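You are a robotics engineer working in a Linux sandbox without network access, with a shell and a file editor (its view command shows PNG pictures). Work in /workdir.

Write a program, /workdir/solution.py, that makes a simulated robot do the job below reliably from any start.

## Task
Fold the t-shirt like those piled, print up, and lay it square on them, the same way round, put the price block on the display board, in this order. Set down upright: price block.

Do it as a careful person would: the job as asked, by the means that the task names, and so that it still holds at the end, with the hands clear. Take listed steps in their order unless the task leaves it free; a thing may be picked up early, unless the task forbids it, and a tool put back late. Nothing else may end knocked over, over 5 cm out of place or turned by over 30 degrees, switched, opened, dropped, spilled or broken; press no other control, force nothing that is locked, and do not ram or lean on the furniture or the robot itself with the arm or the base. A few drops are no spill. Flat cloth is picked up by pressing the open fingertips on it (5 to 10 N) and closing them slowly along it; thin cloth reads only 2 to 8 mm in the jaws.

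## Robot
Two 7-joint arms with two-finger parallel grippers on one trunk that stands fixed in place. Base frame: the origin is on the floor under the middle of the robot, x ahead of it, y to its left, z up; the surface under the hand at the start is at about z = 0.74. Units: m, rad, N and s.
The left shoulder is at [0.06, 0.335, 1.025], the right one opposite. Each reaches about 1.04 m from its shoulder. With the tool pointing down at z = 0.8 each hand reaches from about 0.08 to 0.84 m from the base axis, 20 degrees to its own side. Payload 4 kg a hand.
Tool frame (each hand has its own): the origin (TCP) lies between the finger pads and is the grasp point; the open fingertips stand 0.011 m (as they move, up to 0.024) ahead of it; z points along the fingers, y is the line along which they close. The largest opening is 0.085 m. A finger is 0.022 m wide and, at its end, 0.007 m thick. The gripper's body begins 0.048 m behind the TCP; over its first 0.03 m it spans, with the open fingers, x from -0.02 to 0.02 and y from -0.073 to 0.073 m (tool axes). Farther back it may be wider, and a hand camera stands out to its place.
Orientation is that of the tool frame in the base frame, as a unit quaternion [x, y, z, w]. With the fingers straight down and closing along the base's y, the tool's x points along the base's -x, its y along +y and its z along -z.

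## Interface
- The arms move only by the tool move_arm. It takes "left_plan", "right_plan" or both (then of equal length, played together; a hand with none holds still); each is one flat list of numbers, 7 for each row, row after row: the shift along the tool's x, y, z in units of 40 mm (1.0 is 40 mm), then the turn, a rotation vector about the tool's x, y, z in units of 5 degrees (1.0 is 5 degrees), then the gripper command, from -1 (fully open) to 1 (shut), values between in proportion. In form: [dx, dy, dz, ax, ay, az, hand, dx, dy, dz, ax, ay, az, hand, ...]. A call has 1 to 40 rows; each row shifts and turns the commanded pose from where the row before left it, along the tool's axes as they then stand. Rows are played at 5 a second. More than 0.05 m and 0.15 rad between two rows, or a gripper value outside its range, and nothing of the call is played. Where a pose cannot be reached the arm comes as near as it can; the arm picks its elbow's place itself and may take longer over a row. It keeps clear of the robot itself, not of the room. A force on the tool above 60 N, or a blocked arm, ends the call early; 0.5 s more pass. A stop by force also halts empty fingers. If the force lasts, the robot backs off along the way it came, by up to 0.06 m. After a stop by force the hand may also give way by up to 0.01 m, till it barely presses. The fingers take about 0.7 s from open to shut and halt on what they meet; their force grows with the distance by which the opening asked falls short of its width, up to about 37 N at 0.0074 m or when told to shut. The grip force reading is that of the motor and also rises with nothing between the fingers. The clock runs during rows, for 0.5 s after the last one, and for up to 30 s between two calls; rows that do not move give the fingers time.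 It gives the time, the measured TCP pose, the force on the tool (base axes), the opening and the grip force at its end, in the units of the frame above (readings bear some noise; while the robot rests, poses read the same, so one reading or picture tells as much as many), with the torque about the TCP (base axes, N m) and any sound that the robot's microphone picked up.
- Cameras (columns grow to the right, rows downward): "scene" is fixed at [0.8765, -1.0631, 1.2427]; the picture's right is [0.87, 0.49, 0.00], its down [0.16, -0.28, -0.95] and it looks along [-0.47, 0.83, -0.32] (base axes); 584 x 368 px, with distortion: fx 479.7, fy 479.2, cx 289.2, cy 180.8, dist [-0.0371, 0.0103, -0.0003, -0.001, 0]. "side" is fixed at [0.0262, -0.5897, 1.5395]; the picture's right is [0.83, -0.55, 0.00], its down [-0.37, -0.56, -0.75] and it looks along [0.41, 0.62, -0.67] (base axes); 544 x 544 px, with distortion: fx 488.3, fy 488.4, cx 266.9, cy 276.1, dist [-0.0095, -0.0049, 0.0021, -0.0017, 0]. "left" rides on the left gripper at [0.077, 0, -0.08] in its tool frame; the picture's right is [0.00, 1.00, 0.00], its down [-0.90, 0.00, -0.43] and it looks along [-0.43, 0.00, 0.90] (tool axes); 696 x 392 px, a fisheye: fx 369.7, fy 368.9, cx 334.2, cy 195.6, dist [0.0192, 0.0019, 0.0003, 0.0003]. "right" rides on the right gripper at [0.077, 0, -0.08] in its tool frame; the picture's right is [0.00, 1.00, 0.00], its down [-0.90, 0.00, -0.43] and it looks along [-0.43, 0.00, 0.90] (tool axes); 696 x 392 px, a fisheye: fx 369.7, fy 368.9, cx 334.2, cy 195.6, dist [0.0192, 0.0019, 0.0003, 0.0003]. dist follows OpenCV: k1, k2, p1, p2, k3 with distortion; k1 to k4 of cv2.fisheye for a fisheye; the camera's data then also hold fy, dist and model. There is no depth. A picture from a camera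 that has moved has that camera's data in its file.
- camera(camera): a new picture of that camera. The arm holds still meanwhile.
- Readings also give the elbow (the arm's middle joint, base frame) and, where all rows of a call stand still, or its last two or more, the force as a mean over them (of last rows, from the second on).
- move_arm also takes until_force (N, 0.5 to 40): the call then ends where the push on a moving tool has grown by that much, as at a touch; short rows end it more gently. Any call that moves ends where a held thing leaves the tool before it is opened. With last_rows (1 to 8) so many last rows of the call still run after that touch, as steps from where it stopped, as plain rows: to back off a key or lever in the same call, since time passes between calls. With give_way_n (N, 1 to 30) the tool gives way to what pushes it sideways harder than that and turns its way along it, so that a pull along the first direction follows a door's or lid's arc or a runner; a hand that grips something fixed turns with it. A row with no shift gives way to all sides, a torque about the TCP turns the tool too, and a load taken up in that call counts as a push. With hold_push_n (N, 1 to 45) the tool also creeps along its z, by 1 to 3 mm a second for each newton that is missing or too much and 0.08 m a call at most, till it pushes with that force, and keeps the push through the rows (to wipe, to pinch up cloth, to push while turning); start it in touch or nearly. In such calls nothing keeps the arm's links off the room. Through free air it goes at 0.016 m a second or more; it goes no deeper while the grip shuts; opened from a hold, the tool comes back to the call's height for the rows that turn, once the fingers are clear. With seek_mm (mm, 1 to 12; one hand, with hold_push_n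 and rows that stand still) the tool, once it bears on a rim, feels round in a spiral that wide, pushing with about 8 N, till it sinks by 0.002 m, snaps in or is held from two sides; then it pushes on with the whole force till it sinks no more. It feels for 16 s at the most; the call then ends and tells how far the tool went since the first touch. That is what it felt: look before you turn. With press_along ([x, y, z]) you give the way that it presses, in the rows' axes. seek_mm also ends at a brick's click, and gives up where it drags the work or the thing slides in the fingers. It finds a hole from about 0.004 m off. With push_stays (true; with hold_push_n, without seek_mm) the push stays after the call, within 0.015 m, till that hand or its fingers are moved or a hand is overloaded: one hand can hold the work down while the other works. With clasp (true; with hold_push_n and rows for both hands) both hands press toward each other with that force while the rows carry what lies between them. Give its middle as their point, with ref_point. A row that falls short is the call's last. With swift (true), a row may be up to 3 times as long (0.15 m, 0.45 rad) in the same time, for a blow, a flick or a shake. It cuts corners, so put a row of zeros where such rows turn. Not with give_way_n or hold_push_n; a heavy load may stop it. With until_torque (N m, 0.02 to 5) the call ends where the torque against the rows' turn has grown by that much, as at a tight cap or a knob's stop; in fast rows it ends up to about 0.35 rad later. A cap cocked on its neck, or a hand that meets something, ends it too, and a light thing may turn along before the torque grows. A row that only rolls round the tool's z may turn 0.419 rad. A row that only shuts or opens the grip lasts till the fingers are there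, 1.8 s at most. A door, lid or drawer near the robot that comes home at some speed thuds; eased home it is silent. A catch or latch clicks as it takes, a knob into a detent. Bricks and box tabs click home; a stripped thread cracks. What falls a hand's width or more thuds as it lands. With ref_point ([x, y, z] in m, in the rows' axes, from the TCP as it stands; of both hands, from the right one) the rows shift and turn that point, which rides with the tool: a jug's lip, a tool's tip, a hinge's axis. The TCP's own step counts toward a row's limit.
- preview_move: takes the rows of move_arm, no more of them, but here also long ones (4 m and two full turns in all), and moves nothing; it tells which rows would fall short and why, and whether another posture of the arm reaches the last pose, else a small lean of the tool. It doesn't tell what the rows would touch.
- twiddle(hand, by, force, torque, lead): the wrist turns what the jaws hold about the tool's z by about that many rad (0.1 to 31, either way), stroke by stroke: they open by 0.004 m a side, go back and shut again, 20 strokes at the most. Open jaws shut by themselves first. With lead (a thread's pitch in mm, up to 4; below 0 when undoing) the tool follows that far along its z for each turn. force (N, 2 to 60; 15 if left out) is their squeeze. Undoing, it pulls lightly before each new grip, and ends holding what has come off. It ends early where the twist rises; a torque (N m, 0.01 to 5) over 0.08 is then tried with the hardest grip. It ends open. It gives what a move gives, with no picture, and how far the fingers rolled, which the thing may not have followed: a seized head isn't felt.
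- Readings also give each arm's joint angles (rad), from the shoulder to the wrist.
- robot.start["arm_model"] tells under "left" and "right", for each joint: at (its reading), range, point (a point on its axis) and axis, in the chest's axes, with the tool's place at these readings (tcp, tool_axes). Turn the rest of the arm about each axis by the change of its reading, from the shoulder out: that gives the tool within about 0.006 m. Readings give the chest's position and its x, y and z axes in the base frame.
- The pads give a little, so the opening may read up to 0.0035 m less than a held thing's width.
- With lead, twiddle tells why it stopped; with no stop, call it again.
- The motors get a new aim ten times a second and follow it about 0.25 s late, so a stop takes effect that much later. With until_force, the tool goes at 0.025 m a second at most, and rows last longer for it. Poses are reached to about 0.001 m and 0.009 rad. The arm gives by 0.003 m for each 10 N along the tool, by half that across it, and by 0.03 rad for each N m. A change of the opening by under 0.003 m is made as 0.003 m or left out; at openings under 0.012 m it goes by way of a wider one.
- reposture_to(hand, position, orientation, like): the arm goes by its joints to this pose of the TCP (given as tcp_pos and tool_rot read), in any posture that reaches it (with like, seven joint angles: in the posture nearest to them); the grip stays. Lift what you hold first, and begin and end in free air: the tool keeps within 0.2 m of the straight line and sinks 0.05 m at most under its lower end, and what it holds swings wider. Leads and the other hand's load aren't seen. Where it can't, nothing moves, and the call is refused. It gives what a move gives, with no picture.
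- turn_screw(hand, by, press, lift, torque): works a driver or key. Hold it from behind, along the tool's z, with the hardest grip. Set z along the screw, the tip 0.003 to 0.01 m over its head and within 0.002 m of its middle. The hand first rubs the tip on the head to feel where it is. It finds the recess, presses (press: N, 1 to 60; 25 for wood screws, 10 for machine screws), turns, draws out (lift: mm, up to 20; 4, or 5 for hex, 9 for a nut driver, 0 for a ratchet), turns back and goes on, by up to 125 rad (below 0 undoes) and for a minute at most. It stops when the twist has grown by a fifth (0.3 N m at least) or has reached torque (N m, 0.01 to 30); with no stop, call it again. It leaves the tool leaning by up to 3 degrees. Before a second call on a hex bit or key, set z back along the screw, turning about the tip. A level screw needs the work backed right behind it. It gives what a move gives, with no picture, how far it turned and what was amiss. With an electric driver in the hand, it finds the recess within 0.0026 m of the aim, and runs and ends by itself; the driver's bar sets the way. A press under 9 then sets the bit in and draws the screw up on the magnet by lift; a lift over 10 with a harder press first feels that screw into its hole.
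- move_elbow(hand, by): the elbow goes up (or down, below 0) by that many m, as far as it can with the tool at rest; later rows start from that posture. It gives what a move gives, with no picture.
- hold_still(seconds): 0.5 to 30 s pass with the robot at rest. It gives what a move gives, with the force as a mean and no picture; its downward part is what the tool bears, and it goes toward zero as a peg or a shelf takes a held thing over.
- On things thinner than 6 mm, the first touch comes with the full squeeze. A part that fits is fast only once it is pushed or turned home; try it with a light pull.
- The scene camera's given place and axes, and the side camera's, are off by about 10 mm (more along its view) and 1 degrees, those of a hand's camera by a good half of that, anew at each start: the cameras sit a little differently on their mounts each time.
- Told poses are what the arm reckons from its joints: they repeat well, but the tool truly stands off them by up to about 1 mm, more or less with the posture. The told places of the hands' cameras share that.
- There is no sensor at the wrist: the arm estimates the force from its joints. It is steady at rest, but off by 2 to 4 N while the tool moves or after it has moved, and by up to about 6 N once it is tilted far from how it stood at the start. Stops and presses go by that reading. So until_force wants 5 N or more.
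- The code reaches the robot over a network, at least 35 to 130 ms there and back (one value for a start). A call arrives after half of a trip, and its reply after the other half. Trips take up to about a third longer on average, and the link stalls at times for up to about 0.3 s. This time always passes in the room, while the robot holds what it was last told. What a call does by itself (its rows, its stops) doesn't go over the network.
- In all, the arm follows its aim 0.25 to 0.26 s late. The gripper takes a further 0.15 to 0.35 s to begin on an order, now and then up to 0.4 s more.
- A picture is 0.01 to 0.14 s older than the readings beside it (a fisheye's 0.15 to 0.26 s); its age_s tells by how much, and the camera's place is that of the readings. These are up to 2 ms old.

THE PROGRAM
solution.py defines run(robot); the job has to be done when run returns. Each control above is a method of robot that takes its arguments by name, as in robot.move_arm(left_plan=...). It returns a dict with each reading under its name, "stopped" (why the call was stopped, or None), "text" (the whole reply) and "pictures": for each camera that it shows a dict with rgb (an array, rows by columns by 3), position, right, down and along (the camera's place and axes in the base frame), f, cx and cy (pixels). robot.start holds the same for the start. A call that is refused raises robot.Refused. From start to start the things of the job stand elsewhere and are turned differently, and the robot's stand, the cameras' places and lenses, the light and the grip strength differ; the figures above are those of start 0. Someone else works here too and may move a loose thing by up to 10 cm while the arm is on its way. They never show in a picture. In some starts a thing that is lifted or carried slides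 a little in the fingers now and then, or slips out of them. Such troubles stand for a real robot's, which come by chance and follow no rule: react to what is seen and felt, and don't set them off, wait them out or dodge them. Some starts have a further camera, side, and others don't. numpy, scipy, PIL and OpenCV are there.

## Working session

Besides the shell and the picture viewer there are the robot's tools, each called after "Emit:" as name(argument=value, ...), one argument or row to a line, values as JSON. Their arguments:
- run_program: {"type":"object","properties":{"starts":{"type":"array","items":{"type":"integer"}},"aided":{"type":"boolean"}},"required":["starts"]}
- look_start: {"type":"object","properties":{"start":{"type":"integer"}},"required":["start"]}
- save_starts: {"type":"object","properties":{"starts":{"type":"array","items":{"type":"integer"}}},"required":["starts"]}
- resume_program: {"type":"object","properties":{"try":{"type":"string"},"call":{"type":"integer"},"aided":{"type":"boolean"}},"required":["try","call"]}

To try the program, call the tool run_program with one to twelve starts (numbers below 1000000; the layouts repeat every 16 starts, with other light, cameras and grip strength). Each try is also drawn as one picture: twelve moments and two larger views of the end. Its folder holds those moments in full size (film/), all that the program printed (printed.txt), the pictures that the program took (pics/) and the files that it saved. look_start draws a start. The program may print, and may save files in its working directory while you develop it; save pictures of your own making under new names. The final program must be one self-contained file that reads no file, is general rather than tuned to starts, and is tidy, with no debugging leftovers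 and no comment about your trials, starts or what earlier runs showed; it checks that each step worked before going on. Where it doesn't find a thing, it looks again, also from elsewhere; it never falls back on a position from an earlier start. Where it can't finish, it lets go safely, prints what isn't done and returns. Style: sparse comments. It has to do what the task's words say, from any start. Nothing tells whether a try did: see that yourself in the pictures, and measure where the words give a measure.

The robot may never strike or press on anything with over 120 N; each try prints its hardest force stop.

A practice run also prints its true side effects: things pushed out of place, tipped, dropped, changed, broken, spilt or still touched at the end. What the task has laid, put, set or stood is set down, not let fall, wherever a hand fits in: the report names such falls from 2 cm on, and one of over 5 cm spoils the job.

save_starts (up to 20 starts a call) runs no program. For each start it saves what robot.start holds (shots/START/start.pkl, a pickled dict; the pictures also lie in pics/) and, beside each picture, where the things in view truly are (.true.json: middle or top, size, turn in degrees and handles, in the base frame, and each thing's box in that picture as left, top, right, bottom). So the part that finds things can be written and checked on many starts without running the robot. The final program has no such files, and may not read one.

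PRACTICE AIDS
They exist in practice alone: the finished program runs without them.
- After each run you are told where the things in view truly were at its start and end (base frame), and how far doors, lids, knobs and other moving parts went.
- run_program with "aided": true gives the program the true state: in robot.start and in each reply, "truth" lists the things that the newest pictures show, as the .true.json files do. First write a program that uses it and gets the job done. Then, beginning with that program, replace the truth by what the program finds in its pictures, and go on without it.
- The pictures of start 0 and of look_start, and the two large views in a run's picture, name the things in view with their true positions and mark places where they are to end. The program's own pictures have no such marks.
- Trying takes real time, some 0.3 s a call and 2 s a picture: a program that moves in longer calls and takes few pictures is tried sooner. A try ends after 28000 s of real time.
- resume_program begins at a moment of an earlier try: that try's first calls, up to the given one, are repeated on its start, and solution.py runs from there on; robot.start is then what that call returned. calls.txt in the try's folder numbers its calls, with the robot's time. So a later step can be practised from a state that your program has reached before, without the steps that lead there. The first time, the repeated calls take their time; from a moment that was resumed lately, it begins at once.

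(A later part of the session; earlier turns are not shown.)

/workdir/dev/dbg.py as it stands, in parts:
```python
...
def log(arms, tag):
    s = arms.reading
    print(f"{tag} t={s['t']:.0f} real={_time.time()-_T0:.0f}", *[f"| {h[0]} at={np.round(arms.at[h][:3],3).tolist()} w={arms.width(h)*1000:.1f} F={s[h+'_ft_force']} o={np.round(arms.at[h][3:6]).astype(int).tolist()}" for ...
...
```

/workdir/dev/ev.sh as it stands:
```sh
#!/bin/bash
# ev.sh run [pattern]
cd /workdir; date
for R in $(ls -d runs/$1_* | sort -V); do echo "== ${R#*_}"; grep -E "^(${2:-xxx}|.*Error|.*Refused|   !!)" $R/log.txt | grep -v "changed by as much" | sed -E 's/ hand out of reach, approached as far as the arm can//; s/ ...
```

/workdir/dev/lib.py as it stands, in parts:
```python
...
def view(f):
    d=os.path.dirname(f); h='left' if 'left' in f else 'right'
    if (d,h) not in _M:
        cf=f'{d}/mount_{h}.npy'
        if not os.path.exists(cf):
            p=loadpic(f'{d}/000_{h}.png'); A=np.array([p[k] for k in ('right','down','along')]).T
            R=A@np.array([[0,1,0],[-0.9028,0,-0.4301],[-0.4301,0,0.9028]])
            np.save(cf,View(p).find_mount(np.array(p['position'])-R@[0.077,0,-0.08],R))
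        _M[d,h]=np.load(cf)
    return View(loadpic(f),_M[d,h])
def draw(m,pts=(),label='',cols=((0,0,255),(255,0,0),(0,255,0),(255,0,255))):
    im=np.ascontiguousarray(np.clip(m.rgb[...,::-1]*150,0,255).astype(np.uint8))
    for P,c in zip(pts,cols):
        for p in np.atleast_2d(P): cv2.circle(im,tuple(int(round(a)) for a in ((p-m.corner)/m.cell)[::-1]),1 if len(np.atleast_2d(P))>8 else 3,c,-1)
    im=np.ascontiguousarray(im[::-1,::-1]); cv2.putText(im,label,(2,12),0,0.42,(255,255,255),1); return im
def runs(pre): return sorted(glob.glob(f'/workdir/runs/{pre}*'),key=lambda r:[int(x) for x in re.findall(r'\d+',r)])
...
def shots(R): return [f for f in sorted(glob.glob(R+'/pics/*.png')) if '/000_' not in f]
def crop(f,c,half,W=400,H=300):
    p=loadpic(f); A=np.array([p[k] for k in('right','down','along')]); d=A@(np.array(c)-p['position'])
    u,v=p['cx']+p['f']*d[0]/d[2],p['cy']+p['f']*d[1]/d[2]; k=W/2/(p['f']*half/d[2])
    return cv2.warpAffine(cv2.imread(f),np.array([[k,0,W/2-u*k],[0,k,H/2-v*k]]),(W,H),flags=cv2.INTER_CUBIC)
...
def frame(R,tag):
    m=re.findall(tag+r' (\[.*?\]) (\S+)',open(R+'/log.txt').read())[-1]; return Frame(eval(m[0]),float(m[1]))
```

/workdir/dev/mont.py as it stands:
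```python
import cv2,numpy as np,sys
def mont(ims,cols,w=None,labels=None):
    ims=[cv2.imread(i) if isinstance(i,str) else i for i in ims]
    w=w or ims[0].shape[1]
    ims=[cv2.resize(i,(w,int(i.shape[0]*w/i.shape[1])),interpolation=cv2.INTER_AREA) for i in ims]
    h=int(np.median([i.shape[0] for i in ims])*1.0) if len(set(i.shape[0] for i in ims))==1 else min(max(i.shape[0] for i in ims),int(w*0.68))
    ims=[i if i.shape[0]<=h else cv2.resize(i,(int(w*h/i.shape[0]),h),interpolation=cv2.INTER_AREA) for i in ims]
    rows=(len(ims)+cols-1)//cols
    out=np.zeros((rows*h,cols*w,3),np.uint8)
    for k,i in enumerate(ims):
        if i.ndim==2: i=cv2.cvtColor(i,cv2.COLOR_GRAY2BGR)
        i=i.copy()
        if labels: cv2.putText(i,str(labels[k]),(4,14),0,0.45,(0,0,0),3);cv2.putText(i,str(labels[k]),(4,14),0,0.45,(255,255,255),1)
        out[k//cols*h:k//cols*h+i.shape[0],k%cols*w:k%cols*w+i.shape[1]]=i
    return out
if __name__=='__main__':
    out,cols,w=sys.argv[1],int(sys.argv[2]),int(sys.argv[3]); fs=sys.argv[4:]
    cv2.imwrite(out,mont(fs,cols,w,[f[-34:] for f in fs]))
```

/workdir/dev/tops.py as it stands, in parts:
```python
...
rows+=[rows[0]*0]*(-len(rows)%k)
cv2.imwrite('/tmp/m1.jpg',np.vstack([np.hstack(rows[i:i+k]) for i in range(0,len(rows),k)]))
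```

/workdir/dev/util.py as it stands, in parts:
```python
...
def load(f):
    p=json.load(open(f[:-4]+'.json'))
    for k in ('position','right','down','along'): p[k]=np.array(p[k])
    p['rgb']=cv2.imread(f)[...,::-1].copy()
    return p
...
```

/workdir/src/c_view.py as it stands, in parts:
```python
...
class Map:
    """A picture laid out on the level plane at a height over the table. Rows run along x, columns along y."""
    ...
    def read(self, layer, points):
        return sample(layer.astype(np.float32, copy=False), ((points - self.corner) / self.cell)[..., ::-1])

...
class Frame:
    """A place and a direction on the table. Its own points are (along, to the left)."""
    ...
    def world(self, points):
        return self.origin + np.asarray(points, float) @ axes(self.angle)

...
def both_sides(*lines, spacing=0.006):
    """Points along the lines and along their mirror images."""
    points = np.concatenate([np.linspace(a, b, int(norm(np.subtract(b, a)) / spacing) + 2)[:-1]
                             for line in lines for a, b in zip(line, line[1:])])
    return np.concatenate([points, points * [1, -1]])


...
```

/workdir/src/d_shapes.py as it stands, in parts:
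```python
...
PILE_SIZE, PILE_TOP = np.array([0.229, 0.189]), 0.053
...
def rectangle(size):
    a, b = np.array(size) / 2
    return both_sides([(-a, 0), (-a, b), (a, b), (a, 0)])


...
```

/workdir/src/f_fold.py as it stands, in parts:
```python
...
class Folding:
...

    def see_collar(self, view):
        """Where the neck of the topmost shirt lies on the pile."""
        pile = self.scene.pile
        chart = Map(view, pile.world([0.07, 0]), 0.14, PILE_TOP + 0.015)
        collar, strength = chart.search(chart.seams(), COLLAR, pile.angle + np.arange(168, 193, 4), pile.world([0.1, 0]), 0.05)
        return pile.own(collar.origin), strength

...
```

Emit:
run_program(
  starts=[20,21,22,23,24,25,26,27,28,29,30,31],
  aided=true,
)

```text
start 20: the program ran to its end; ended at 216 s after 87 calls; force stops 0; side effects: none; picture: runs/016_start20/film.png
truly, at the start (base frame, m): yellow t-shirt middle [0.443, -0.579, 0.772], its own corners (two of the hem, then the upper outer ends) [[0.364, -0.569, 0.741], [0.437, -0.575, 0.741], [0.473, -0.685, 0.741], [0.403, -0.493, 0.741]], the middle of its top edge [0.521, -0.617, 0.745], 21% lying open; price block middle [0.411, 0.31, 0.758], turned -92.0 degrees; display board top [0.377, 0.084, 0.752], turned -88.0 degrees; folded yellow t-shirt middle [0.54, 0.087, 0.783], turned -88.0 degrees; display board middle [0.507, 0.088, 0.746], turned -88.0 degrees; folded yellow t-shirt middle [0.543, 0.09, 0.762], turned -89.0 degrees
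truly, at the end (base frame, m): yellow t-shirt middle [0.514, 0.094, 0.807], its own corners (two of the hem, then the upper outer ends) [[0.587, 0.148, 0.809], [0.63, 0.018, 0.802], [0.527, 0.116, 0.811], [0.537, 0.062, 0.802]], the middle of its top edge [0.641, 0.094, 0.795], 28% lying open; price block middle [0.375, 0.088, 0.77], turned -88.0 degrees; display board top [0.377, 0.084, 0.752], turned -88.0 degrees; folded yellow t-shirt middle [0.54, 0.087, 0.783], turned -88.0 degrees; display board middle [0.507, 0.088, 0.746], turned -88.0 degrees; folded yellow t-shirt middle [0.543, 0.09, 0.762], turned -89.0 degrees

start 21: the program ran to its end; ended at 220 s after 90 calls; force stops 0; side effects: none; picture: runs/016_start21/film.png
truly, at the start (base frame, m): yellow t-shirt middle [0.505, -0.269, 0.772], its own corners (two of the hem, then the upper outer ends) [[0.426, -0.275, 0.741], [0.498, -0.265, 0.741], [0.557, -0.366, 0.741], [0.447, -0.193, 0.741]], the middle of its top edge [0.589, -0.289, 0.745], 21% lying open; price block middle [0.473, 0.503, 0.758], turned -101.0 degrees; display board top [0.426, 0.291, 0.752], turned -88.0 degrees; folded yellow t-shirt middle [0.589, 0.295, 0.783], turned -87.0 degrees; folded yellow t-shirt middle [0.592, 0.298, 0.762], turned -88.0 degrees; display board middle [0.556, 0.296, 0.746], turned -88.0 degrees
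truly, at the end (base frame, m): yellow t-shirt middle [0.59, 0.291, 0.804], its own corners (two of the hem, then the upper outer ends) [[0.675, 0.372, 0.804], [0.614, 0.203, 0.789], [0.684, 0.241, 0.796], [0.66, 0.305, 0.795]], the middle of its top edge [0.715, 0.306, 0.775], 36% lying open; price block middle [0.424, 0.293, 0.77], turned -88.0 degrees; display board top [0.426, 0.291, 0.752], turned -88.0 degrees; folded yellow t-shirt middle [0.589, 0.295, 0.783], turned -87.0 degrees; display board middle [0.556, 0.296, 0.746], turned -88.0 degrees; folded yellow t-shirt middle [0.592, 0.298, 0.762], turned -88.0 degrees

start 22: the program ran to its end; ended at 128 s after 55 calls; force stops 0; side effects: kids tee is still touched; picture: runs/016_start22/film.png
truly, at the start (base frame, m): yellow t-shirt middle [0.707, -0.388, 0.772], its own corners (two of the hem, then the upper outer ends) [[0.63, -0.367, 0.741], [0.701, -0.383, 0.741], [0.722, -0.497, 0.741], [0.679, -0.298, 0.741]], the middle of its top edge [0.779, -0.436, 0.745], 20% lying open; price block middle [0.599, 0.504, 0.758], turned -114.0 degrees; display board top [0.57, 0.258, 0.752], turned -95.0 degrees; folded yellow t-shirt middle [0.732, 0.241, 0.783], turned -95.0 degrees; display board middle [0.699, 0.246, 0.746], turned -95.0 degrees; folded yellow t-shirt middle [0.735, 0.243, 0.762], turned -96.0 degrees
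truly, at the end (base frame, m): yellow t-shirt middle [0.779, -0.17, 0.749], its own corners (two of the hem, then the upper outer ends) [[0.993, -0.137, 0.751], [0.989, -0.173, 0.756], [0.691, -0.165, 0.752], [0.691, -0.221, 0.766]], the middle of its top edge [0.578, -0.192, 0.742], 48% lying open; price block middle [0.599, 0.504, 0.758], turned -114.0 degrees; display board top [0.57, 0.258, 0.752], turned -95.0 degrees; folded yellow t-shirt middle [0.732, 0.241, 0.783], turned -95.0 degrees; folded yellow t-shirt middle [0.735, 0.243, 0.762], turned -96.0 degrees; display board middle [0.699, 0.246, 0.746], turned -95.0 degrees; goods and pin holder middle [1.015, 0.095, 0.421], turned -90.0 degrees

start 23: the program ran to its end; ended at 213 s after 93 calls; force stops 0; side effects: none; picture: runs/016_start23/film.png
truly, at the start (base frame, m): yellow t-shirt middle [0.389, -0.446, 0.772], its own corners (two of the hem, then the upper outer ends) [[0.313, -0.467, 0.741], [0.382, -0.444, 0.741], [0.458, -0.532, 0.741], [0.32, -0.382, 0.741]], the middle of its top edge [0.476, -0.451, 0.745], 21% lying open; price block middle [0.358, 0.454, 0.758], turned -83.0 degrees; display board top [0.311, 0.197, 0.752], turned -93.0 degrees; folded yellow t-shirt middle [0.474, 0.187, 0.783], turned -92.0 degrees; folded yellow t-shirt middle [0.477, 0.19, 0.762], turned -94.0 degrees; display board middle [0.441, 0.191, 0.746], turned -93.0 degrees
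truly, at the end (base frame, m): yellow t-shirt middle [0.456, 0.182, 0.808], its own corners (two of the hem, then the upper outer ends) [[0.563, 0.245, 0.803], [0.521, 0.127, 0.796], [0.488, 0.162, 0.818], [0.491, 0.167, 0.809]], the middle of its top edge [0.584, 0.191, 0.797], 30% lying open; price block middle [0.308, 0.198, 0.77], turned -93.0 degrees; display board top [0.311, 0.197, 0.752], turned -93.0 degrees; folded yellow t-shirt middle [0.474, 0.187, 0.783], turned -92.0 degrees; display board middle [0.441, 0.191, 0.746], turned -93.0 degrees; folded yellow t-shirt middle [0.477, 0.19, 0.762], turned -94.0 degrees

start 24: the program ran to its end; ended at 216 s after 95 calls; force stops 0; side effects: none; picture: runs/016_start24/film.png
truly, at the start (base frame, m): yellow t-shirt middle [0.563, -0.428, 0.772], its own corners (two of the hem, then the upper outer ends) [[0.484, -0.43, 0.741], [0.557, -0.425, 0.741], [0.609, -0.529, 0.741], [0.511, -0.35, 0.741]], the middle of its top edge [0.647, -0.454, 0.745], 20% lying open; price block middle [0.456, 0.411, 0.758], turned -96.0 degrees; display board top [0.423, 0.177, 0.752], turned -83.0 degrees; folded yellow t-shirt middle [0.585, 0.196, 0.783], turned -82.0 degrees; folded yellow t-shirt middle [0.587, 0.2, 0.762], turned -83.0 degrees; display board middle [0.552, 0.194, 0.746], turned -83.0 degrees
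truly, at the end (base frame, m): yellow t-shirt middle [0.574, 0.201, 0.81], its own corners (two of the hem, then the upper outer ends) [[0.669, 0.27, 0.795], [0.632, 0.174, 0.797], [0.635, 0.23, 0.812], [0.637, 0.17, 0.795]], the middle of its top edge [0.696, 0.212, 0.795], 28% lying open; price block middle [0.417, 0.179, 0.77], turned -83.0 degrees; display board top [0.423, 0.177, 0.752], turned -83.0 degrees; folded yellow t-shirt middle [0.585, 0.196, 0.783], turned -82.0 degrees; display board middle [0.552, 0.194, 0.746], turned -83.0 degrees; folded yellow t-shirt middle [0.587, 0.2, 0.762], turned -83.0 degrees

start 25: the program ran to its end; ended at 185 s after 84 calls; force stops 0; side effects: none; picture: runs/016_start25/film.png
truly, at the start (base frame, m): yellow t-shirt middle [0.601, -0.461, 0.772], its own corners (two of the hem, then the upper outer ends) [[0.522, -0.471, 0.741], [0.594, -0.458, 0.741], [0.656, -0.556, 0.741], [0.541, -0.388, 0.741]], the middle of its top edge [0.686, -0.479, 0.745], 20% lying open; price block middle [0.585, 0.46, 0.758], turned -72.0 degrees; display board top [0.532, 0.229, 0.752], turned -103.0 degrees; folded yellow t-shirt middle [0.691, 0.191, 0.783], turned -102.0 degrees; display board middle [0.659, 0.2, 0.746], turned -103.0 degrees; folded yellow t-shirt middle [0.694, 0.193, 0.762], turned -103.0 degrees
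truly, at the end (base frame, m): yellow t-shirt middle [0.683, 0.197, 0.807], its own corners (two of the hem, then the upper outer ends) [[0.808, 0.241, 0.795], [0.772, 0.129, 0.8], [0.732, 0.228, 0.81], [0.717, 0.154, 0.81]], the middle of its top edge [0.795, 0.173, 0.802], 27% lying open; price block middle [0.53, 0.229, 0.77], turned -103.0 degrees; display board top [0.532, 0.229, 0.752], turned -103.0 degrees; folded yellow t-shirt middle [0.691, 0.191, 0.783], turned -102.0 degrees; display board middle [0.659, 0.2, 0.746], turned -103.0 degrees; folded yellow t-shirt middle [0.694, 0.193, 0.762], turned -103.0 degrees

start 26: the program ran to its end; ended at 205 s after 88 calls; force stops 0; side effects: none; picture: runs/016_start26/film.png
truly, at the start (base frame, m): yellow t-shirt middle [0.622, -0.396, 0.772], its own corners (two of the hem, then the upper outer ends) [[0.548, -0.37, 0.741], [0.618, -0.39, 0.741], [0.63, -0.506, 0.741], [0.601, -0.304, 0.741]], the middle of its top edge [0.691, -0.449, 0.745], 20% lying open; price block middle [0.481, 0.453, 0.758], turned -114.0 degrees; display board top [0.411, 0.251, 0.752], turned -99.0 degrees; folded yellow t-shirt middle [0.572, 0.224, 0.783], turned -98.0 degrees; folded yellow t-shirt middle [0.575, 0.226, 0.762], turned -100.0 degrees; display board middle [0.539, 0.231, 0.746], turned -99.0 degrees
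truly, at the end (base frame, m): yellow t-shirt middle [0.559, 0.233, 0.806], its own corners (two of the hem, then the upper outer ends) [[0.619, 0.291, 0.806], [0.565, 0.162, 0.798], [0.619, 0.235, 0.808], [0.626, 0.22, 0.795]], the middle of its top edge [0.695, 0.2, 0.773], 34% lying open; price block middle [0.405, 0.256, 0.77], turned -99.0 degrees; display board top [0.411, 0.251, 0.752], turned -99.0 degrees; folded yellow t-shirt middle [0.571, 0.224, 0.783], turned -98.0 degrees; display board middle [0.539, 0.231, 0.746], turned -99.0 degrees; folded yellow t-shirt middle [0.575, 0.226, 0.762], turned -100.0 degrees

start 27: the program ran to its end; ended at 213 s after 90 calls; force stops 0; side effects: none; picture: runs/016_start27/film.png
truly, at the start (base frame, m): yellow t-shirt middle [0.592, -0.377, 0.772], its own corners (two of the hem, then the upper outer ends) [[0.514, -0.394, 0.741], [0.584, -0.375, 0.741], [0.655, -0.467, 0.741], [0.526, -0.31, 0.741]], the middle of its top edge [0.678, -0.387, 0.745], 21% lying open; price block middle [0.478, 0.461, 0.758], turned -99.0 degrees; display board top [0.424, 0.271, 0.752], turned -99.0 degrees; folded yellow t-shirt middle [0.585, 0.242, 0.783], turned -99.0 degrees; folded yellow t-shirt middle [0.589, 0.245, 0.762], turned -100.0 degrees; display board middle [0.553, 0.25, 0.746], turned -99.0 degrees
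truly, at the end (base frame, m): yellow t-shirt middle [0.563, 0.242, 0.808], its own corners (two of the hem, then the upper outer ends) [[0.668, 0.248, 0.798], [0.628, 0.193, 0.797], [0.612, 0.228, 0.809], [0.578, 0.195, 0.804]], the middle of its top edge [0.689, 0.23, 0.795], 27% lying open; price block middle [0.422, 0.271, 0.77], turned -99.0 degrees; display board top [0.424, 0.271, 0.752], turned -99.0 degrees; folded yellow t-shirt middle [0.585, 0.242, 0.783], turned -99.0 degrees; display board middle [0.553, 0.25, 0.746], turned -99.0 degrees; folded yellow t-shirt middle [0.588, 0.245, 0.762], turned -100.0 degrees

start 28: the program ran to its end; ended at 183 s after 81 calls; force stops 0; side effects: tee board was pushed out of place; picture: runs/016_start28/film.png
truly, at the start (base frame, m): yellow t-shirt middle [0.678, -0.338, 0.772], its own corners (two of the hem, then the upper outer ends) [[0.599, -0.327, 0.741], [0.672, -0.334, 0.741], [0.707, -0.445, 0.741], [0.639, -0.252, 0.741]], the middle of its top edge [0.756, -0.377, 0.745], 21% lying open; price block middle [0.588, 0.545, 0.758], turned -91.0 degrees; display board top [0.509, 0.3, 0.752], turned -93.0 degrees; folded yellow t-shirt middle [0.672, 0.289, 0.783], turned -92.0 degrees; display board middle [0.639, 0.293, 0.746], turned -93.0 degrees; folded yellow t-shirt middle [0.675, 0.292, 0.762], turned -94.0 degrees
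truly, at the end (base frame, m): yellow t-shirt middle [0.688, 0.193, 0.807], its own corners (two of the hem, then the upper outer ends) [[0.764, 0.288, 0.802], [0.785, 0.158, 0.797], [0.722, 0.216, 0.806], [0.718, 0.18, 0.799]], the middle of its top edge [0.807, 0.233, 0.794], 30% lying open; price block middle [0.521, 0.31, 0.758], turned -92.0 degrees; display board top [0.54, 0.152, 0.752], turned -72.0 degrees; folded yellow t-shirt middle [0.696, 0.2, 0.783], turned -71.0 degrees; folded yellow t-shirt middle [0.698, 0.204, 0.762], turned -73.0 degrees; display board middle [0.664, 0.192, 0.746], turned -72.0 degrees

start 29: the program ran to its end; ended at 214 s after 89 calls; force stops 0; side effects: none; picture: runs/016_start29/film.png
truly, at the start (base frame, m): yellow t-shirt middle [0.645, -0.473, 0.772], its own corners (two of the hem, then the upper outer ends) [[0.57, -0.448, 0.741], [0.64, -0.467, 0.741], [0.655, -0.583, 0.741], [0.623, -0.381, 0.741]], the middle of its top edge [0.715, -0.525, 0.745], 20% lying open; price block middle [0.534, 0.4, 0.758], turned -64.0 degrees; display board top [0.452, 0.15, 0.752], turned -85.0 degrees; folded yellow t-shirt middle [0.615, 0.161, 0.783], turned -84.0 degrees; folded yellow t-shirt middle [0.618, 0.165, 0.762], turned -86.0 degrees; display board middle [0.582, 0.161, 0.746], turned -85.0 degrees
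truly, at the end (base frame, m): yellow t-shirt middle [0.597, 0.156, 0.808], its own corners (two of the hem, then the upper outer ends) [[0.691, 0.228, 0.795], [0.683, 0.075, 0.799], [0.63, 0.157, 0.812], [0.622, 0.137, 0.798]], the middle of its top edge [0.723, 0.175, 0.795], 30% lying open; price block middle [0.448, 0.149, 0.77], turned -85.0 degrees; display board top [0.452, 0.15, 0.752], turned -85.0 degrees; folded yellow t-shirt middle [0.615, 0.161, 0.783], turned -84.0 degrees; display board middle [0.582, 0.161, 0.746], turned -85.0 degrees; folded yellow t-shirt middle [0.618, 0.165, 0.762], turned -86.0 degrees

start 30: the program ran to its end; ended at 206 s after 88 calls; force stops 0; side effects: none; picture: runs/016_start30/film.png
truly, at the start (base frame, m): yellow t-shirt middle [0.518, 0.024, 0.772], its own corners (two of the hem, then the upper outer ends) [[0.447, -0.013, 0.741], [0.51, 0.024, 0.741], [0.603, -0.046, 0.741], [0.436, 0.071, 0.741]], the middle of its top edge [0.604, 0.037, 0.745], 20% lying open; price block middle [0.414, 0.911, 0.758], turned -81.0 degrees; display board top [0.381, 0.712, 0.752], turned -105.0 degrees; display board middle [0.507, 0.678, 0.746], turned -105.0 degrees; folded yellow t-shirt middle [0.539, 0.667, 0.783], turned -105.0 degrees; folded yellow t-shirt middle [0.542, 0.669, 0.762], turned -106.0 degrees
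truly, at the end (base frame, m): yellow t-shirt middle [0.506, 0.677, 0.806], its own corners (two of the hem, then the upper outer ends) [[0.591, 0.753, 0.772], [0.524, 0.605, 0.795], [0.547, 0.651, 0.795], [0.588, 0.662, 0.796]], the middle of its top edge [0.65, 0.654, 0.795], 34% lying open; price block middle [0.376, 0.719, 0.77], turned -106.0 degrees; display board top [0.381, 0.712, 0.752], turned -105.0 degrees; folded yellow t-shirt middle [0.538, 0.667, 0.783], turned -105.0 degrees; display board middle [0.507, 0.678, 0.746], turned -105.0 degrees; folded yellow t-shirt middle [0.542, 0.669, 0.762], turned -106.0 degrees

start 31: the program ran to its end; ended at 207 s after 89 calls; force stops 0; side effects: none; picture: runs/016_start31/film.png
truly, at the start (base frame, m): yellow t-shirt middle [0.459, -0.403, 0.772], its own corners (two of the hem, then the upper outer ends) [[0.382, -0.422, 0.741], [0.452, -0.401, 0.741], [0.526, -0.491, 0.741], [0.391, -0.337, 0.741]], the middle of its top edge [0.546, -0.411, 0.745], 21% lying open; price block middle [0.43, 0.504, 0.758], turned -69.0 degrees; display board top [0.366, 0.309, 0.752], turned -93.0 degrees; folded yellow t-shirt middle [0.529, 0.298, 0.783], turned -93.0 degrees; folded yellow t-shirt middle [0.532, 0.301, 0.762], turned -94.0 degrees; display board middle [0.495, 0.302, 0.746], turned -93.0 degrees
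truly, at the end (base frame, m): yellow t-shirt middle [0.525, 0.308, 0.804], its own corners (two of the hem, then the upper outer ends) [[0.567, 0.413, 0.754], [0.575, 0.255, 0.8], [0.583, 0.332, 0.8], [0.637, 0.353, 0.795]], the middle of its top edge [0.656, 0.283, 0.777], 34% lying open; price block middle [0.365, 0.309, 0.77], turned -93.0 degrees; display board top [0.366, 0.309, 0.752], turned -93.0 degrees; folded yellow t-shirt middle [0.528, 0.298, 0.783], turned -93.0 degrees; display board middle [0.495, 0.302, 0.746], turned -93.0 degrees; folded yellow t-shirt middle [0.531, 0.301, 0.762], turned -94.0 degrees
```

```bash
cd /workdir && dev/ev.sh 016 "Trouble|see_collar|is_edge|END" 70 | tr '\n' ' ' | sed 's/== /\n/g; s/see_collar//g'; grep -A14 "^>move" runs/016_start28/log.txt | cut -c1-250; cat > dev/stages.py <<'E'
exec(open('/workdir/dev/lib.py').read())
def upright(f,F,c,W,H,level,cell,pts=()):
    m=Map(view(f),F.world([c,0]),max(W,H)/2+0.05,level,cell); im=draw(m,pts); n=im.shape[0]
    im=cv2.warpAffine(im,cv2.getRotationMatrix2D((n/2,n/2),-F.angle,1),(n,n)); w,h=int(W/cell/2),int(H/cell/2)
    return np.ascontiguousarray(im[n//2-h:n//2+h,n//2-w:n//2+w])
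def events(R):
    """(step name, the newest picture of each camera before it)"""
    files=shots(R); k=0; last={}; out=[]
    for l in open(R+'/log.txt'):
        if l.startswith('   pic'):
            if k<len(files): last=dict(last,**{l.split()[2]:files[k]})
            k+=1
        else: out.append((l.split()[0] if l.split() else '',last,l))
    return out
def frames(l): return [Frame(eval(m[0]),float(m[1])) for m in re.findall(r'(\[[^\[\]]*\]) (-?[\d.]+)',l)]
def label(im,t): cv2.putText(im,t,(2,12),0,0.45,(255,255,255),1); return im
def grid(ims,n):
    H,W=(max(i.shape[k] for i in ims) for k in(0,1)); ims=[np.pad(i,((0,H-i.shape[0]),(0,W-i.shape[1]),(0,0))) for i in ims]
    ims+=[ims[0]*0]*(-len(ims)%n); return np.vstack([np.hstack(ims[i:i+n]) for i in range(0,len(ims),n)])
def final_pic(R):
    E=events(R); c=[e[1]['left'] for e in E if e[0] in('see_collar','inspect') and json.load(open(e[1]['left'][:-4]+'.json'))['position'][2]>1.12]
    return c[-1] if c else None
if __name__=='__main__':
  cell=float(sys.argv[2]) if len(sys.argv)>2 else 0.0022
  ims=[]
  for R in runs(sys.argv[1]):
    E=events(R); row=[]
    for name,key,W in(('>fold_side','right',0.54),('>fold_side','left',0.4),('>fold_in_half','',0.27),('>lay_on_pile','',0.27)):
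        e=[e for e in E if e[0]==name and key in e[2]]
        if not e: break
        b=frames(e[-1][2])[0]
        row.append(upright(e[-1][1]['right'],b,0.2,W,0.48,0.008,cell,[b.world(both_sides([(0,0),(0,0.095),(0.42,0.095),(0.42,0)],spacing=0.035))]))
    if not row: continue
    if final_pic(R):
        p=frame(R,'pile'); row.append(cv2.resize(upright(final_pic(R),p,0,0.28,0.32,0.066,cell*0.667,[p.world(rectangle(PILE_SIZE))[::3]]),(int(0.28/cell/0.667),row[0].shape[0])))
    tag=' '.join(str(v) for v in eval(open(R+'/log.txt').readline()).values()) if open(R+'/log.txt').read(1)=='{' else ''
    ims.append(label(np.hstack(row),R.split('start')[1]+': '+tag+' hems %d'%sum(e[0]=='>lay_by_hem' for e in E)+' turns %d'%sum(e[0]=='>turn_in' for e in E)))
  cv2.imwrite('/tmp/m1.jpg',grid(ims,2))
E
python3 dev/stages.py 016 0.002
```

```text
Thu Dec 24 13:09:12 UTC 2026 
start20 is_edge True #10  [0.11, 0.003] 0.031 #67  [0.109, 0.009] 0.033 #68  [0.098, 0.011] 0.039 #74 END real 1719 
start21 is_edge True #8  [0.133, 0.016] 0.017 #66  [0.129, 0.012] 0.019 #67  [0.135, 0.005] 0.017 #71  [0.133, 0.002] 0.021 #72  [0.131, 0.006] 0.03 #77 END real 2047 
start22 is_edge True #9 Trouble in pinch the fingers caught no cloth Trouble in fold_in_half the fingers caught no cloth Trouble in run the fingers caught no cloth 
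start23 is_edge True #10  [0.116, 0.007] 0.026 #68  [0.114, 0.01] 0.021 #69  [0.112, 0.004] 0.025 #73  [0.11, 0.007] 0.022 #74  [0.101, 0.011] 0.039 #80 END real 2027 
start24 is_edge True #10  [0.141, -0.006] 0.019 #67  [0.126, -0.013] 0.024 #68  [0.128, -0.002] 0.023 #72  [0.128, 0.001] 0.023 #73  [0.114, 0.002] 0.045 #78 END real 2131 
start25 is_edge True #9  [0.108, -0.017] 0.023 #62  [0.105, -0.015] 0.025 #63  [0.111, 0.006] 0.028 #67  [0.108, 0.009] 0.029 #68  [0.1, 0.007] 0.035 #73 END real 1801 
start26 is_edge True #9  [0.135, -0.007] 0.019 #64  [0.135, -0.009] 0.022 #65  [0.139, -0.002] 0.016 #69  [0.138, -0.003] 0.019 #70  [0.132, 0.0] 0.029 #75 END real 1921 
start27 is_edge True #9  [0.107, 0.025] 0.029 #66  [0.108, 0.023] 0.02 #67  [0.109, 0.004] 0.03 #71  [0.107, 0.006] 0.024 #72  [0.099, 0.009] 0.039 #77 END real 1942 
start28 is_edge True #9  [0.135, 0.009] 0.016 #64  [0.125, 0.001] 0.017 #65  [0.113, -0.007] 0.03 #70 END real 1755 
start29 is_edge True #11  [0.115, 0.014] 0.022 #67  [0.113, 0.016] 0.023 #68  [0.118, 0.003] 0.021 #72  [0.116, 0.003] 0.023 #73  [0.105, 0.003] 0.032 #78 END real 1929 
start30 is_edge True #10  [0.11, 0.01] 0.025 #66  [0.104, -0.02] 0.026 #67  [0.108, 0.014] 0.027 #71  [0.104, -0.017] 0.024 #72  [0.104, 0.017] 0.031 #77 END real 1854 
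start31 is_edge True #10  [0.128, -0.006] 0.015 #65  [0.13, -0.015] 0.016 #66  [0.127, 0.009] 0.015 #70  [0.116, -0.014] 0.015 #71  [0.127, 0.003] 0.029 #76 END real 1851 >move #73  [0.589, 0.542] -1.2
   pic 75 left truth [[0.767, 0.347, 0.802], [0.74, 0.218, 0.797], [0.701, 0.295, 0.806], [0.684, 0.262, 0.799]] [0.787, 0.28, 0.794] 0.3 0.832
spot [0.59, 0.543] -0.8 True #75
   !! 78 stopped in row 3 (left hand): the force on the tool changed by as much as was asked; the commanded pose now lies on the row's line, as far along as the tool got [0.394, 0.639, 0.463, 2.005, -0.613, 0.485, 0.555] [-0.463, 0.81, 0.293, 0.846, 
   pic 81 left truth [[0.764, 0.288, 0.802], [0.785, 0.158, 0.797], [0.722, 0.216, 0.806], [0.718, 0.18, 0.799]] [0.807, 0.233, 0.794] 0.3 0.831
spot [0.524, 0.311] -1.9 True #81
find [0.524, 0.311] -1.9 True #81
END real 1755
```

View /tmp/m1.jpg

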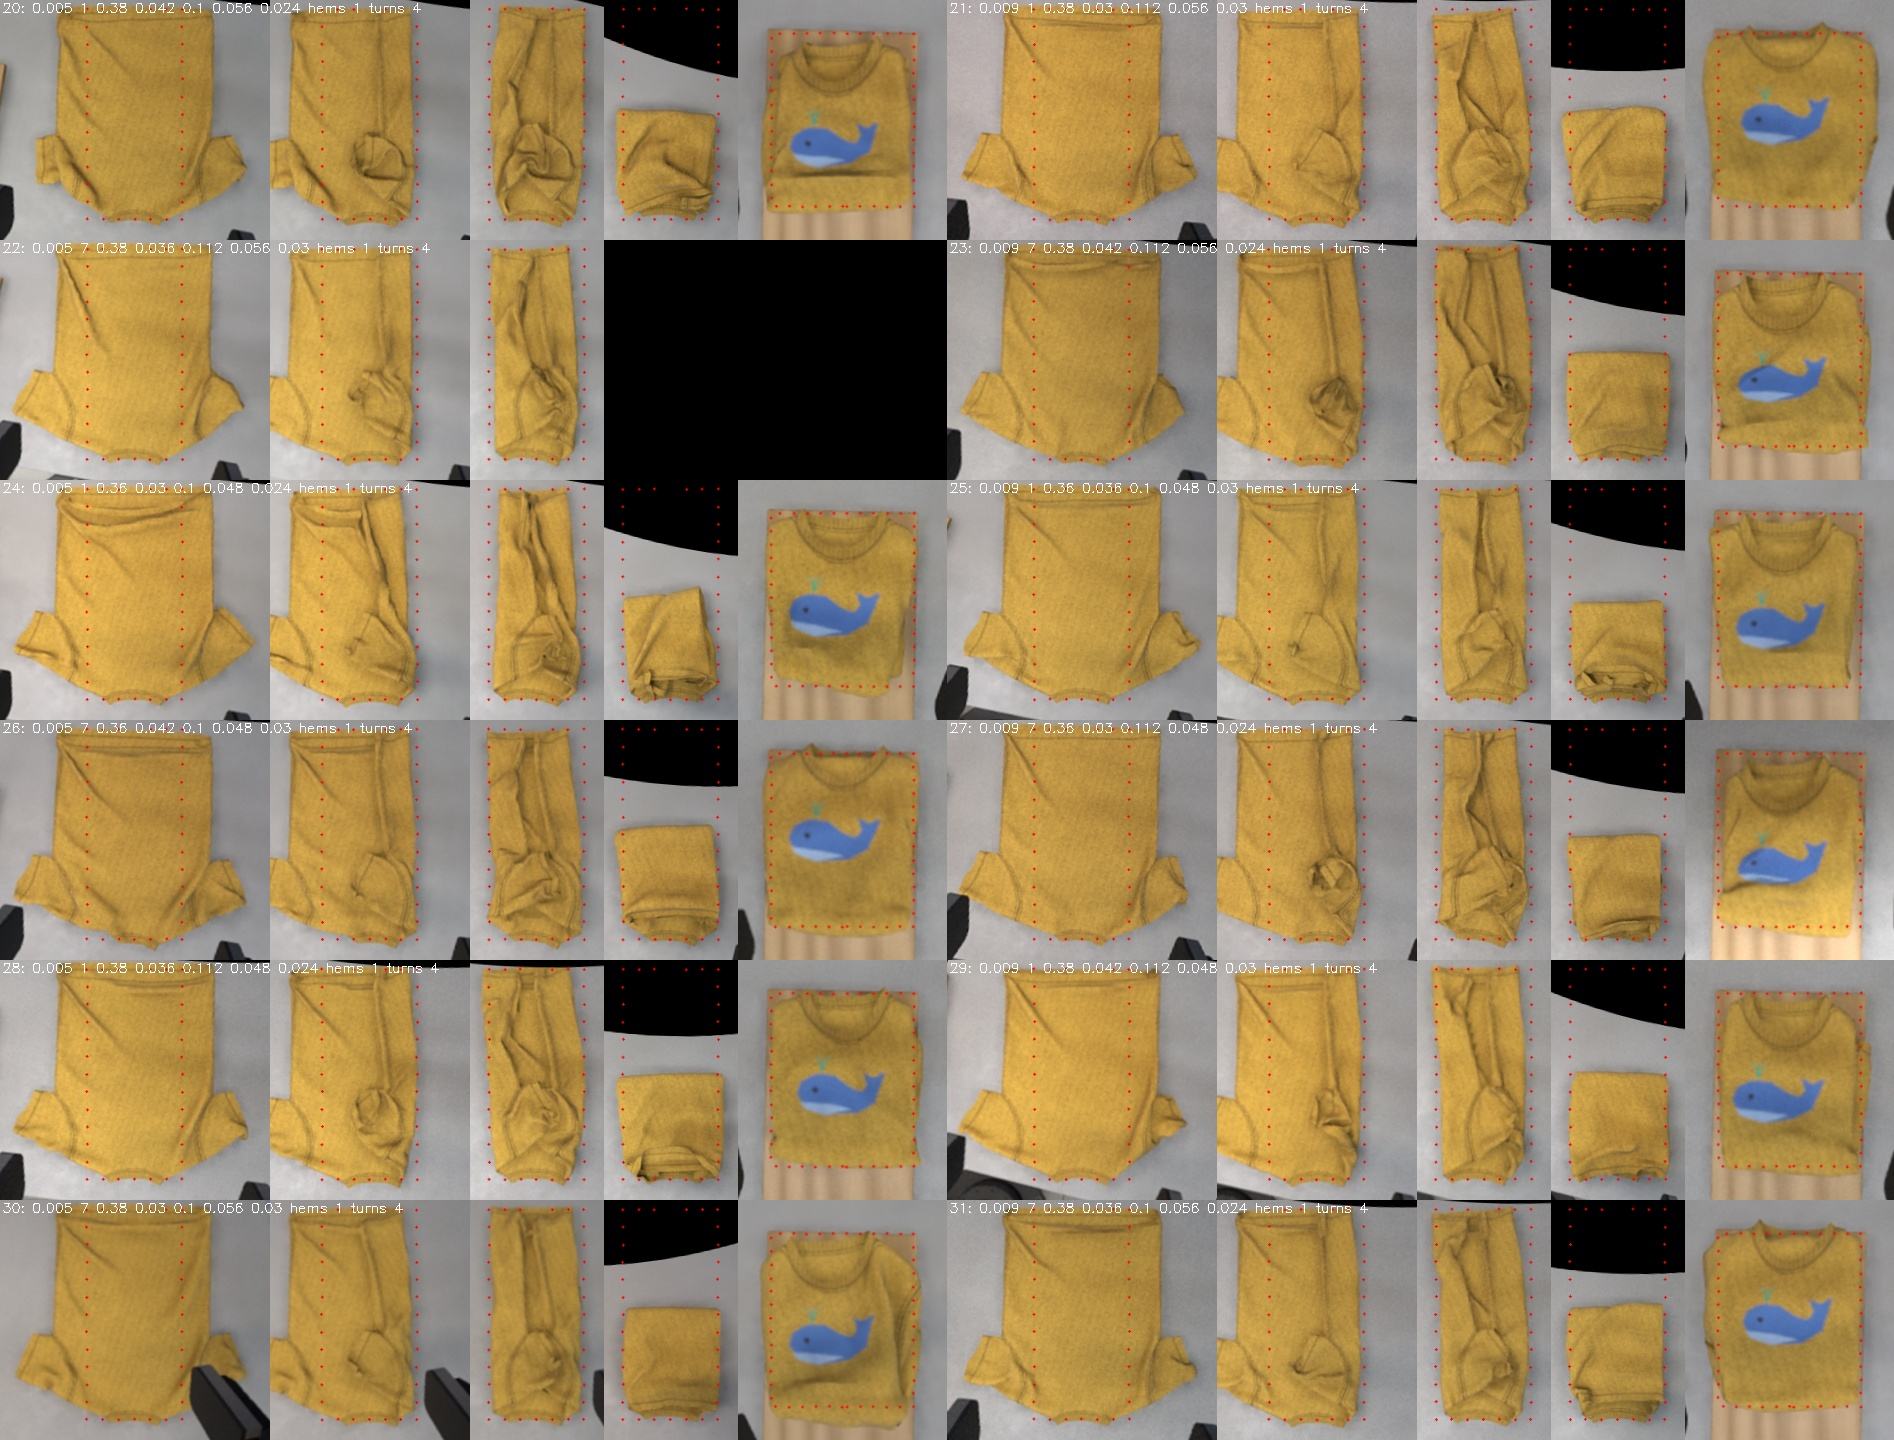

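```bash
cd /workdir && for s in 20 21 23 24 25 26 27 28 29 30 31; do echo -n "$s: "; sed -n '/^>lay_on_pile/,$p' runs/016_start$s/log.txt | grep -E "^(pinch|carry)" | sed -E 's/.*l at.*w=([0-9.]+).*r at.*w=([0-9.]+).*/\1,\2/' | tr '\n' ' '; sed -n '/^>lay_on_pile/,$p' runs/016_start$s/log.txt | grep ^pinch | grep -oE "(F|o)=\[[^]]*\]" | tr '\n' ' ';  grep -B1 "^>lay_on_pile" runs/016_start$s/log.txt | head -1 | awk '{print $NF}'; done; sed -n '/^>fold_in_half/,$p' runs/016_start22/log.txt | head -5; grep -E "bench|pinch" runs/016_start22/log.txt | cut -c1-220; tail -8 runs/016_start28/calls.txt | cut -c1-200; ls runs/016_start28/film runs/016_start22/film | tr '\n' ' '; cat > /tmp/a.py <<'E'
exec(open('/workdir/dev/stages.py').read().split('if __name__')[0])
ims=[]
for R in runs('016'):
    Sc=[f for f in shots(R) if 'scene' in f]
    if Sc: ims.append(label(crop(Sc[-1],[*frame(R,'pile').origin,0.8],0.19,480,300),R[-2:]))
R='/workdir/runs/016_start22'; ims.append(cv2.resize(cv2.imread(sorted(glob.glob(R+'/film/*'))[-1]),(480,300)))
cv2.imwrite('/tmp/m2.jpg',grid(ims,4))
E
python3 /tmp/a.py
```

```text
20: 6.9,6.0 6.3,6.0 6.3,5.7 6.3,5.7 6.3,5.7 F=[-3.2, 0.3, 4.7] o=[6, -23, -76] F=[-0.5, 0.2, 11.6] o=[-6, 23, 104] 0.79
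21: 6.0,3.2 5.2,2.8 4.8,2.8 4.8,2.8 4.8,2.8 4.4,2.8 4.4,2.8 4.4,2.8 F=[-0.7, 1.2, 6.9] o=[0, -24, -90] F=[-1.2, -1.0, 8.4] o=[0, 24, 90] 0.787
23: 7.3,6.8 5.3,6.4 5.3,5.9 5.3,5.9 4.8,5.9 4.8,5.9 4.8,5.9 4.8,5.9 F=[-1.2, -0.8, 5.2] o=[4, -24, -81] F=[-2.0, 1.4, 7.6] o=[-4, 24, 99] 0.781
24: 6.1,4.5 5.8,4.5 5.8,4.5 5.1,4.5 5.1,4.5 5.1,3.8 5.1,3.8 5.1,3.8 F=[1.2, -1.0, 5.2] o=[4, -24, -80] F=[-3.1, 1.6, 6.2] o=[-4, 24, 100] 0.799
25: 5.2,6.4 5.2,6.4 5.2,6.0 4.8,6.0 4.8,6.0 4.8,6.0 4.8,6.0 4.8,6.0 F=[-1.0, -1.4, 2.9] o=[4, -24, -79] F=[-0.7, -0.3, 4.2] o=[-4, 24, 101] 0.794
26: 5.1,5.4 5.1,5.4 4.8,5.4 4.8,5.4 4.8,5.1 4.4,5.1 4.4,5.1 4.1,5.1 F=[0.4, -1.9, 4.5] o=[2, -24, -85] F=[-0.5, -1.6, 4.9] o=[-2, 24, 95] 0.785
27: 6.8,8.4 6.8,8.4 6.4,8.4 6.4,8.4 6.4,8.4 6.4,8.4 6.4,8.4 6.4,8.0 F=[-1.7, 1.0, 0.6] o=[4, -24, -81] F=[-0.1, 0.6, 6.8] o=[-4, 24, 99] 0.781
28: 4.3,5.9 4.3,5.9 4.1,5.7 4.1,5.7 4.1,5.7 F=[-0.3, 0.4, 3.5] o=[1, -24, -89] F=[-0.3, 0.3, 5.0] o=[-1, 24, 91] 0.783
29: 6.0,6.8 5.6,6.4 5.6,6.0 5.6,6.0 5.6,6.0 5.6,6.0 5.6,6.0 5.2,5.6 F=[-2.0, 0.2, 5.0] o=[6, -23, -76] F=[1.7, -0.7, 1.0] o=[-6, 23, 104] 0.786
30: 6.7,5.1 6.7,5.1 6.4,4.5 6.4,4.5 6.4,4.5 6.4,4.5 6.4,4.5 6.4,4.5 F=[-0.6, -2.3, 4.3] o=[-3, -24, -97] F=[-0.8, 1.2, 1.9] o=[3, 24, 83] 0.78
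31: 3.5,5.8 3.5,5.8 3.5,5.1 3.5,5.1 3.5,5.1 3.5,5.1 3.2,5.1 3.2,4.8 F=[-2.2, -1.5, 2.7] o=[1, -24, -88] F=[-0.2, 0.0, 10.3] o=[-1, 24, 92] 0.79
>fold_in_half #48   [0.564, -0.206] 7.1
Trouble in pinch the fingers caught no cloth
Trouble in fold_in_half the fingers caught no cloth
Trouble in run the fingers caught no cloth
Traceback (most recent call last):
bench [0.513, -0.205] 8.3
pinch t=14 real=55 | l at=[0.676, -0.288, 0.0] w=2.4 F=[2.6, -0.7, 5.5] o=[28, -17, -31]
pinch t=18 real=117 | l at=[0.676, -0.288, 0.0] w=2.4 F=[2.1, -1.4, 6.6] o=[28, -17, -31] | r at=[0.716, -0.506, 0.0] w=2.0 F=[0.3, 0.8, 3.9] o=[0, 0, -59]
pinch t=44 real=414 | l at=[0.561, -0.066, 0.0] w=2.4 F=[4.1, -0.3, 4.9] o=[2, -15, -83] | r at=[0.592, -0.346, 0.0] w=2.4 F=[-0.1, -0.1, 2.2] o=[-2, 15, 97]
pinch t=67 real=635 | r at=[0.946, -0.289, 0.0] w=2.0 F=[-1.6, -0.6, 2.2] o=[35, 6, 10]
pinch t=78 real=725 | r at=[0.718, -0.373, 0.0] w=3.6 F=[0.6, 2.8, 5.2] o=[0, 0, 24]
pinch t=90 real=827 | l at=[0.91, -0.007, 0.0] w=2.4 F=[1.3, -2.1, 4.8] o=[45, -2, -3]
pinch t=104 real=927 | l at=[0.665, 0.031, 0.0] w=2.8 F=[2.4, -0.5, 5.0] o=[0, 0, -6]
Trouble in pinch the fingers caught no cloth
    self.pinch(spots, shirt.middle)
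  File "solution.py", line 639, in pinch
74 172.5 s move_arm
75 172.5 s camera
76 174.7 s move_arm
77 178.3 s move_arm
78 179.4 s move_arm
79 181.8 s move_arm
80 182.9 s move_arm
81 183.0 s camera
runs/016_start22/film: 00_0s.png 01_12s.png 02_25s.png 03_36s.png 04_48s.png 05_60s.png 06_67s.png 07_81s.png 08_93s.png 09_107s.png 10_121s.png 11_128s.png  runs/016_start28/film: 00_0s.png 01_13s.png 02_32s.png 03_46s.png 04_65s.png 05_76s.png 06_96s.png 07_110s.png 08_133s.png 09_148s.png 10_168s.png 11_183s.png 
```

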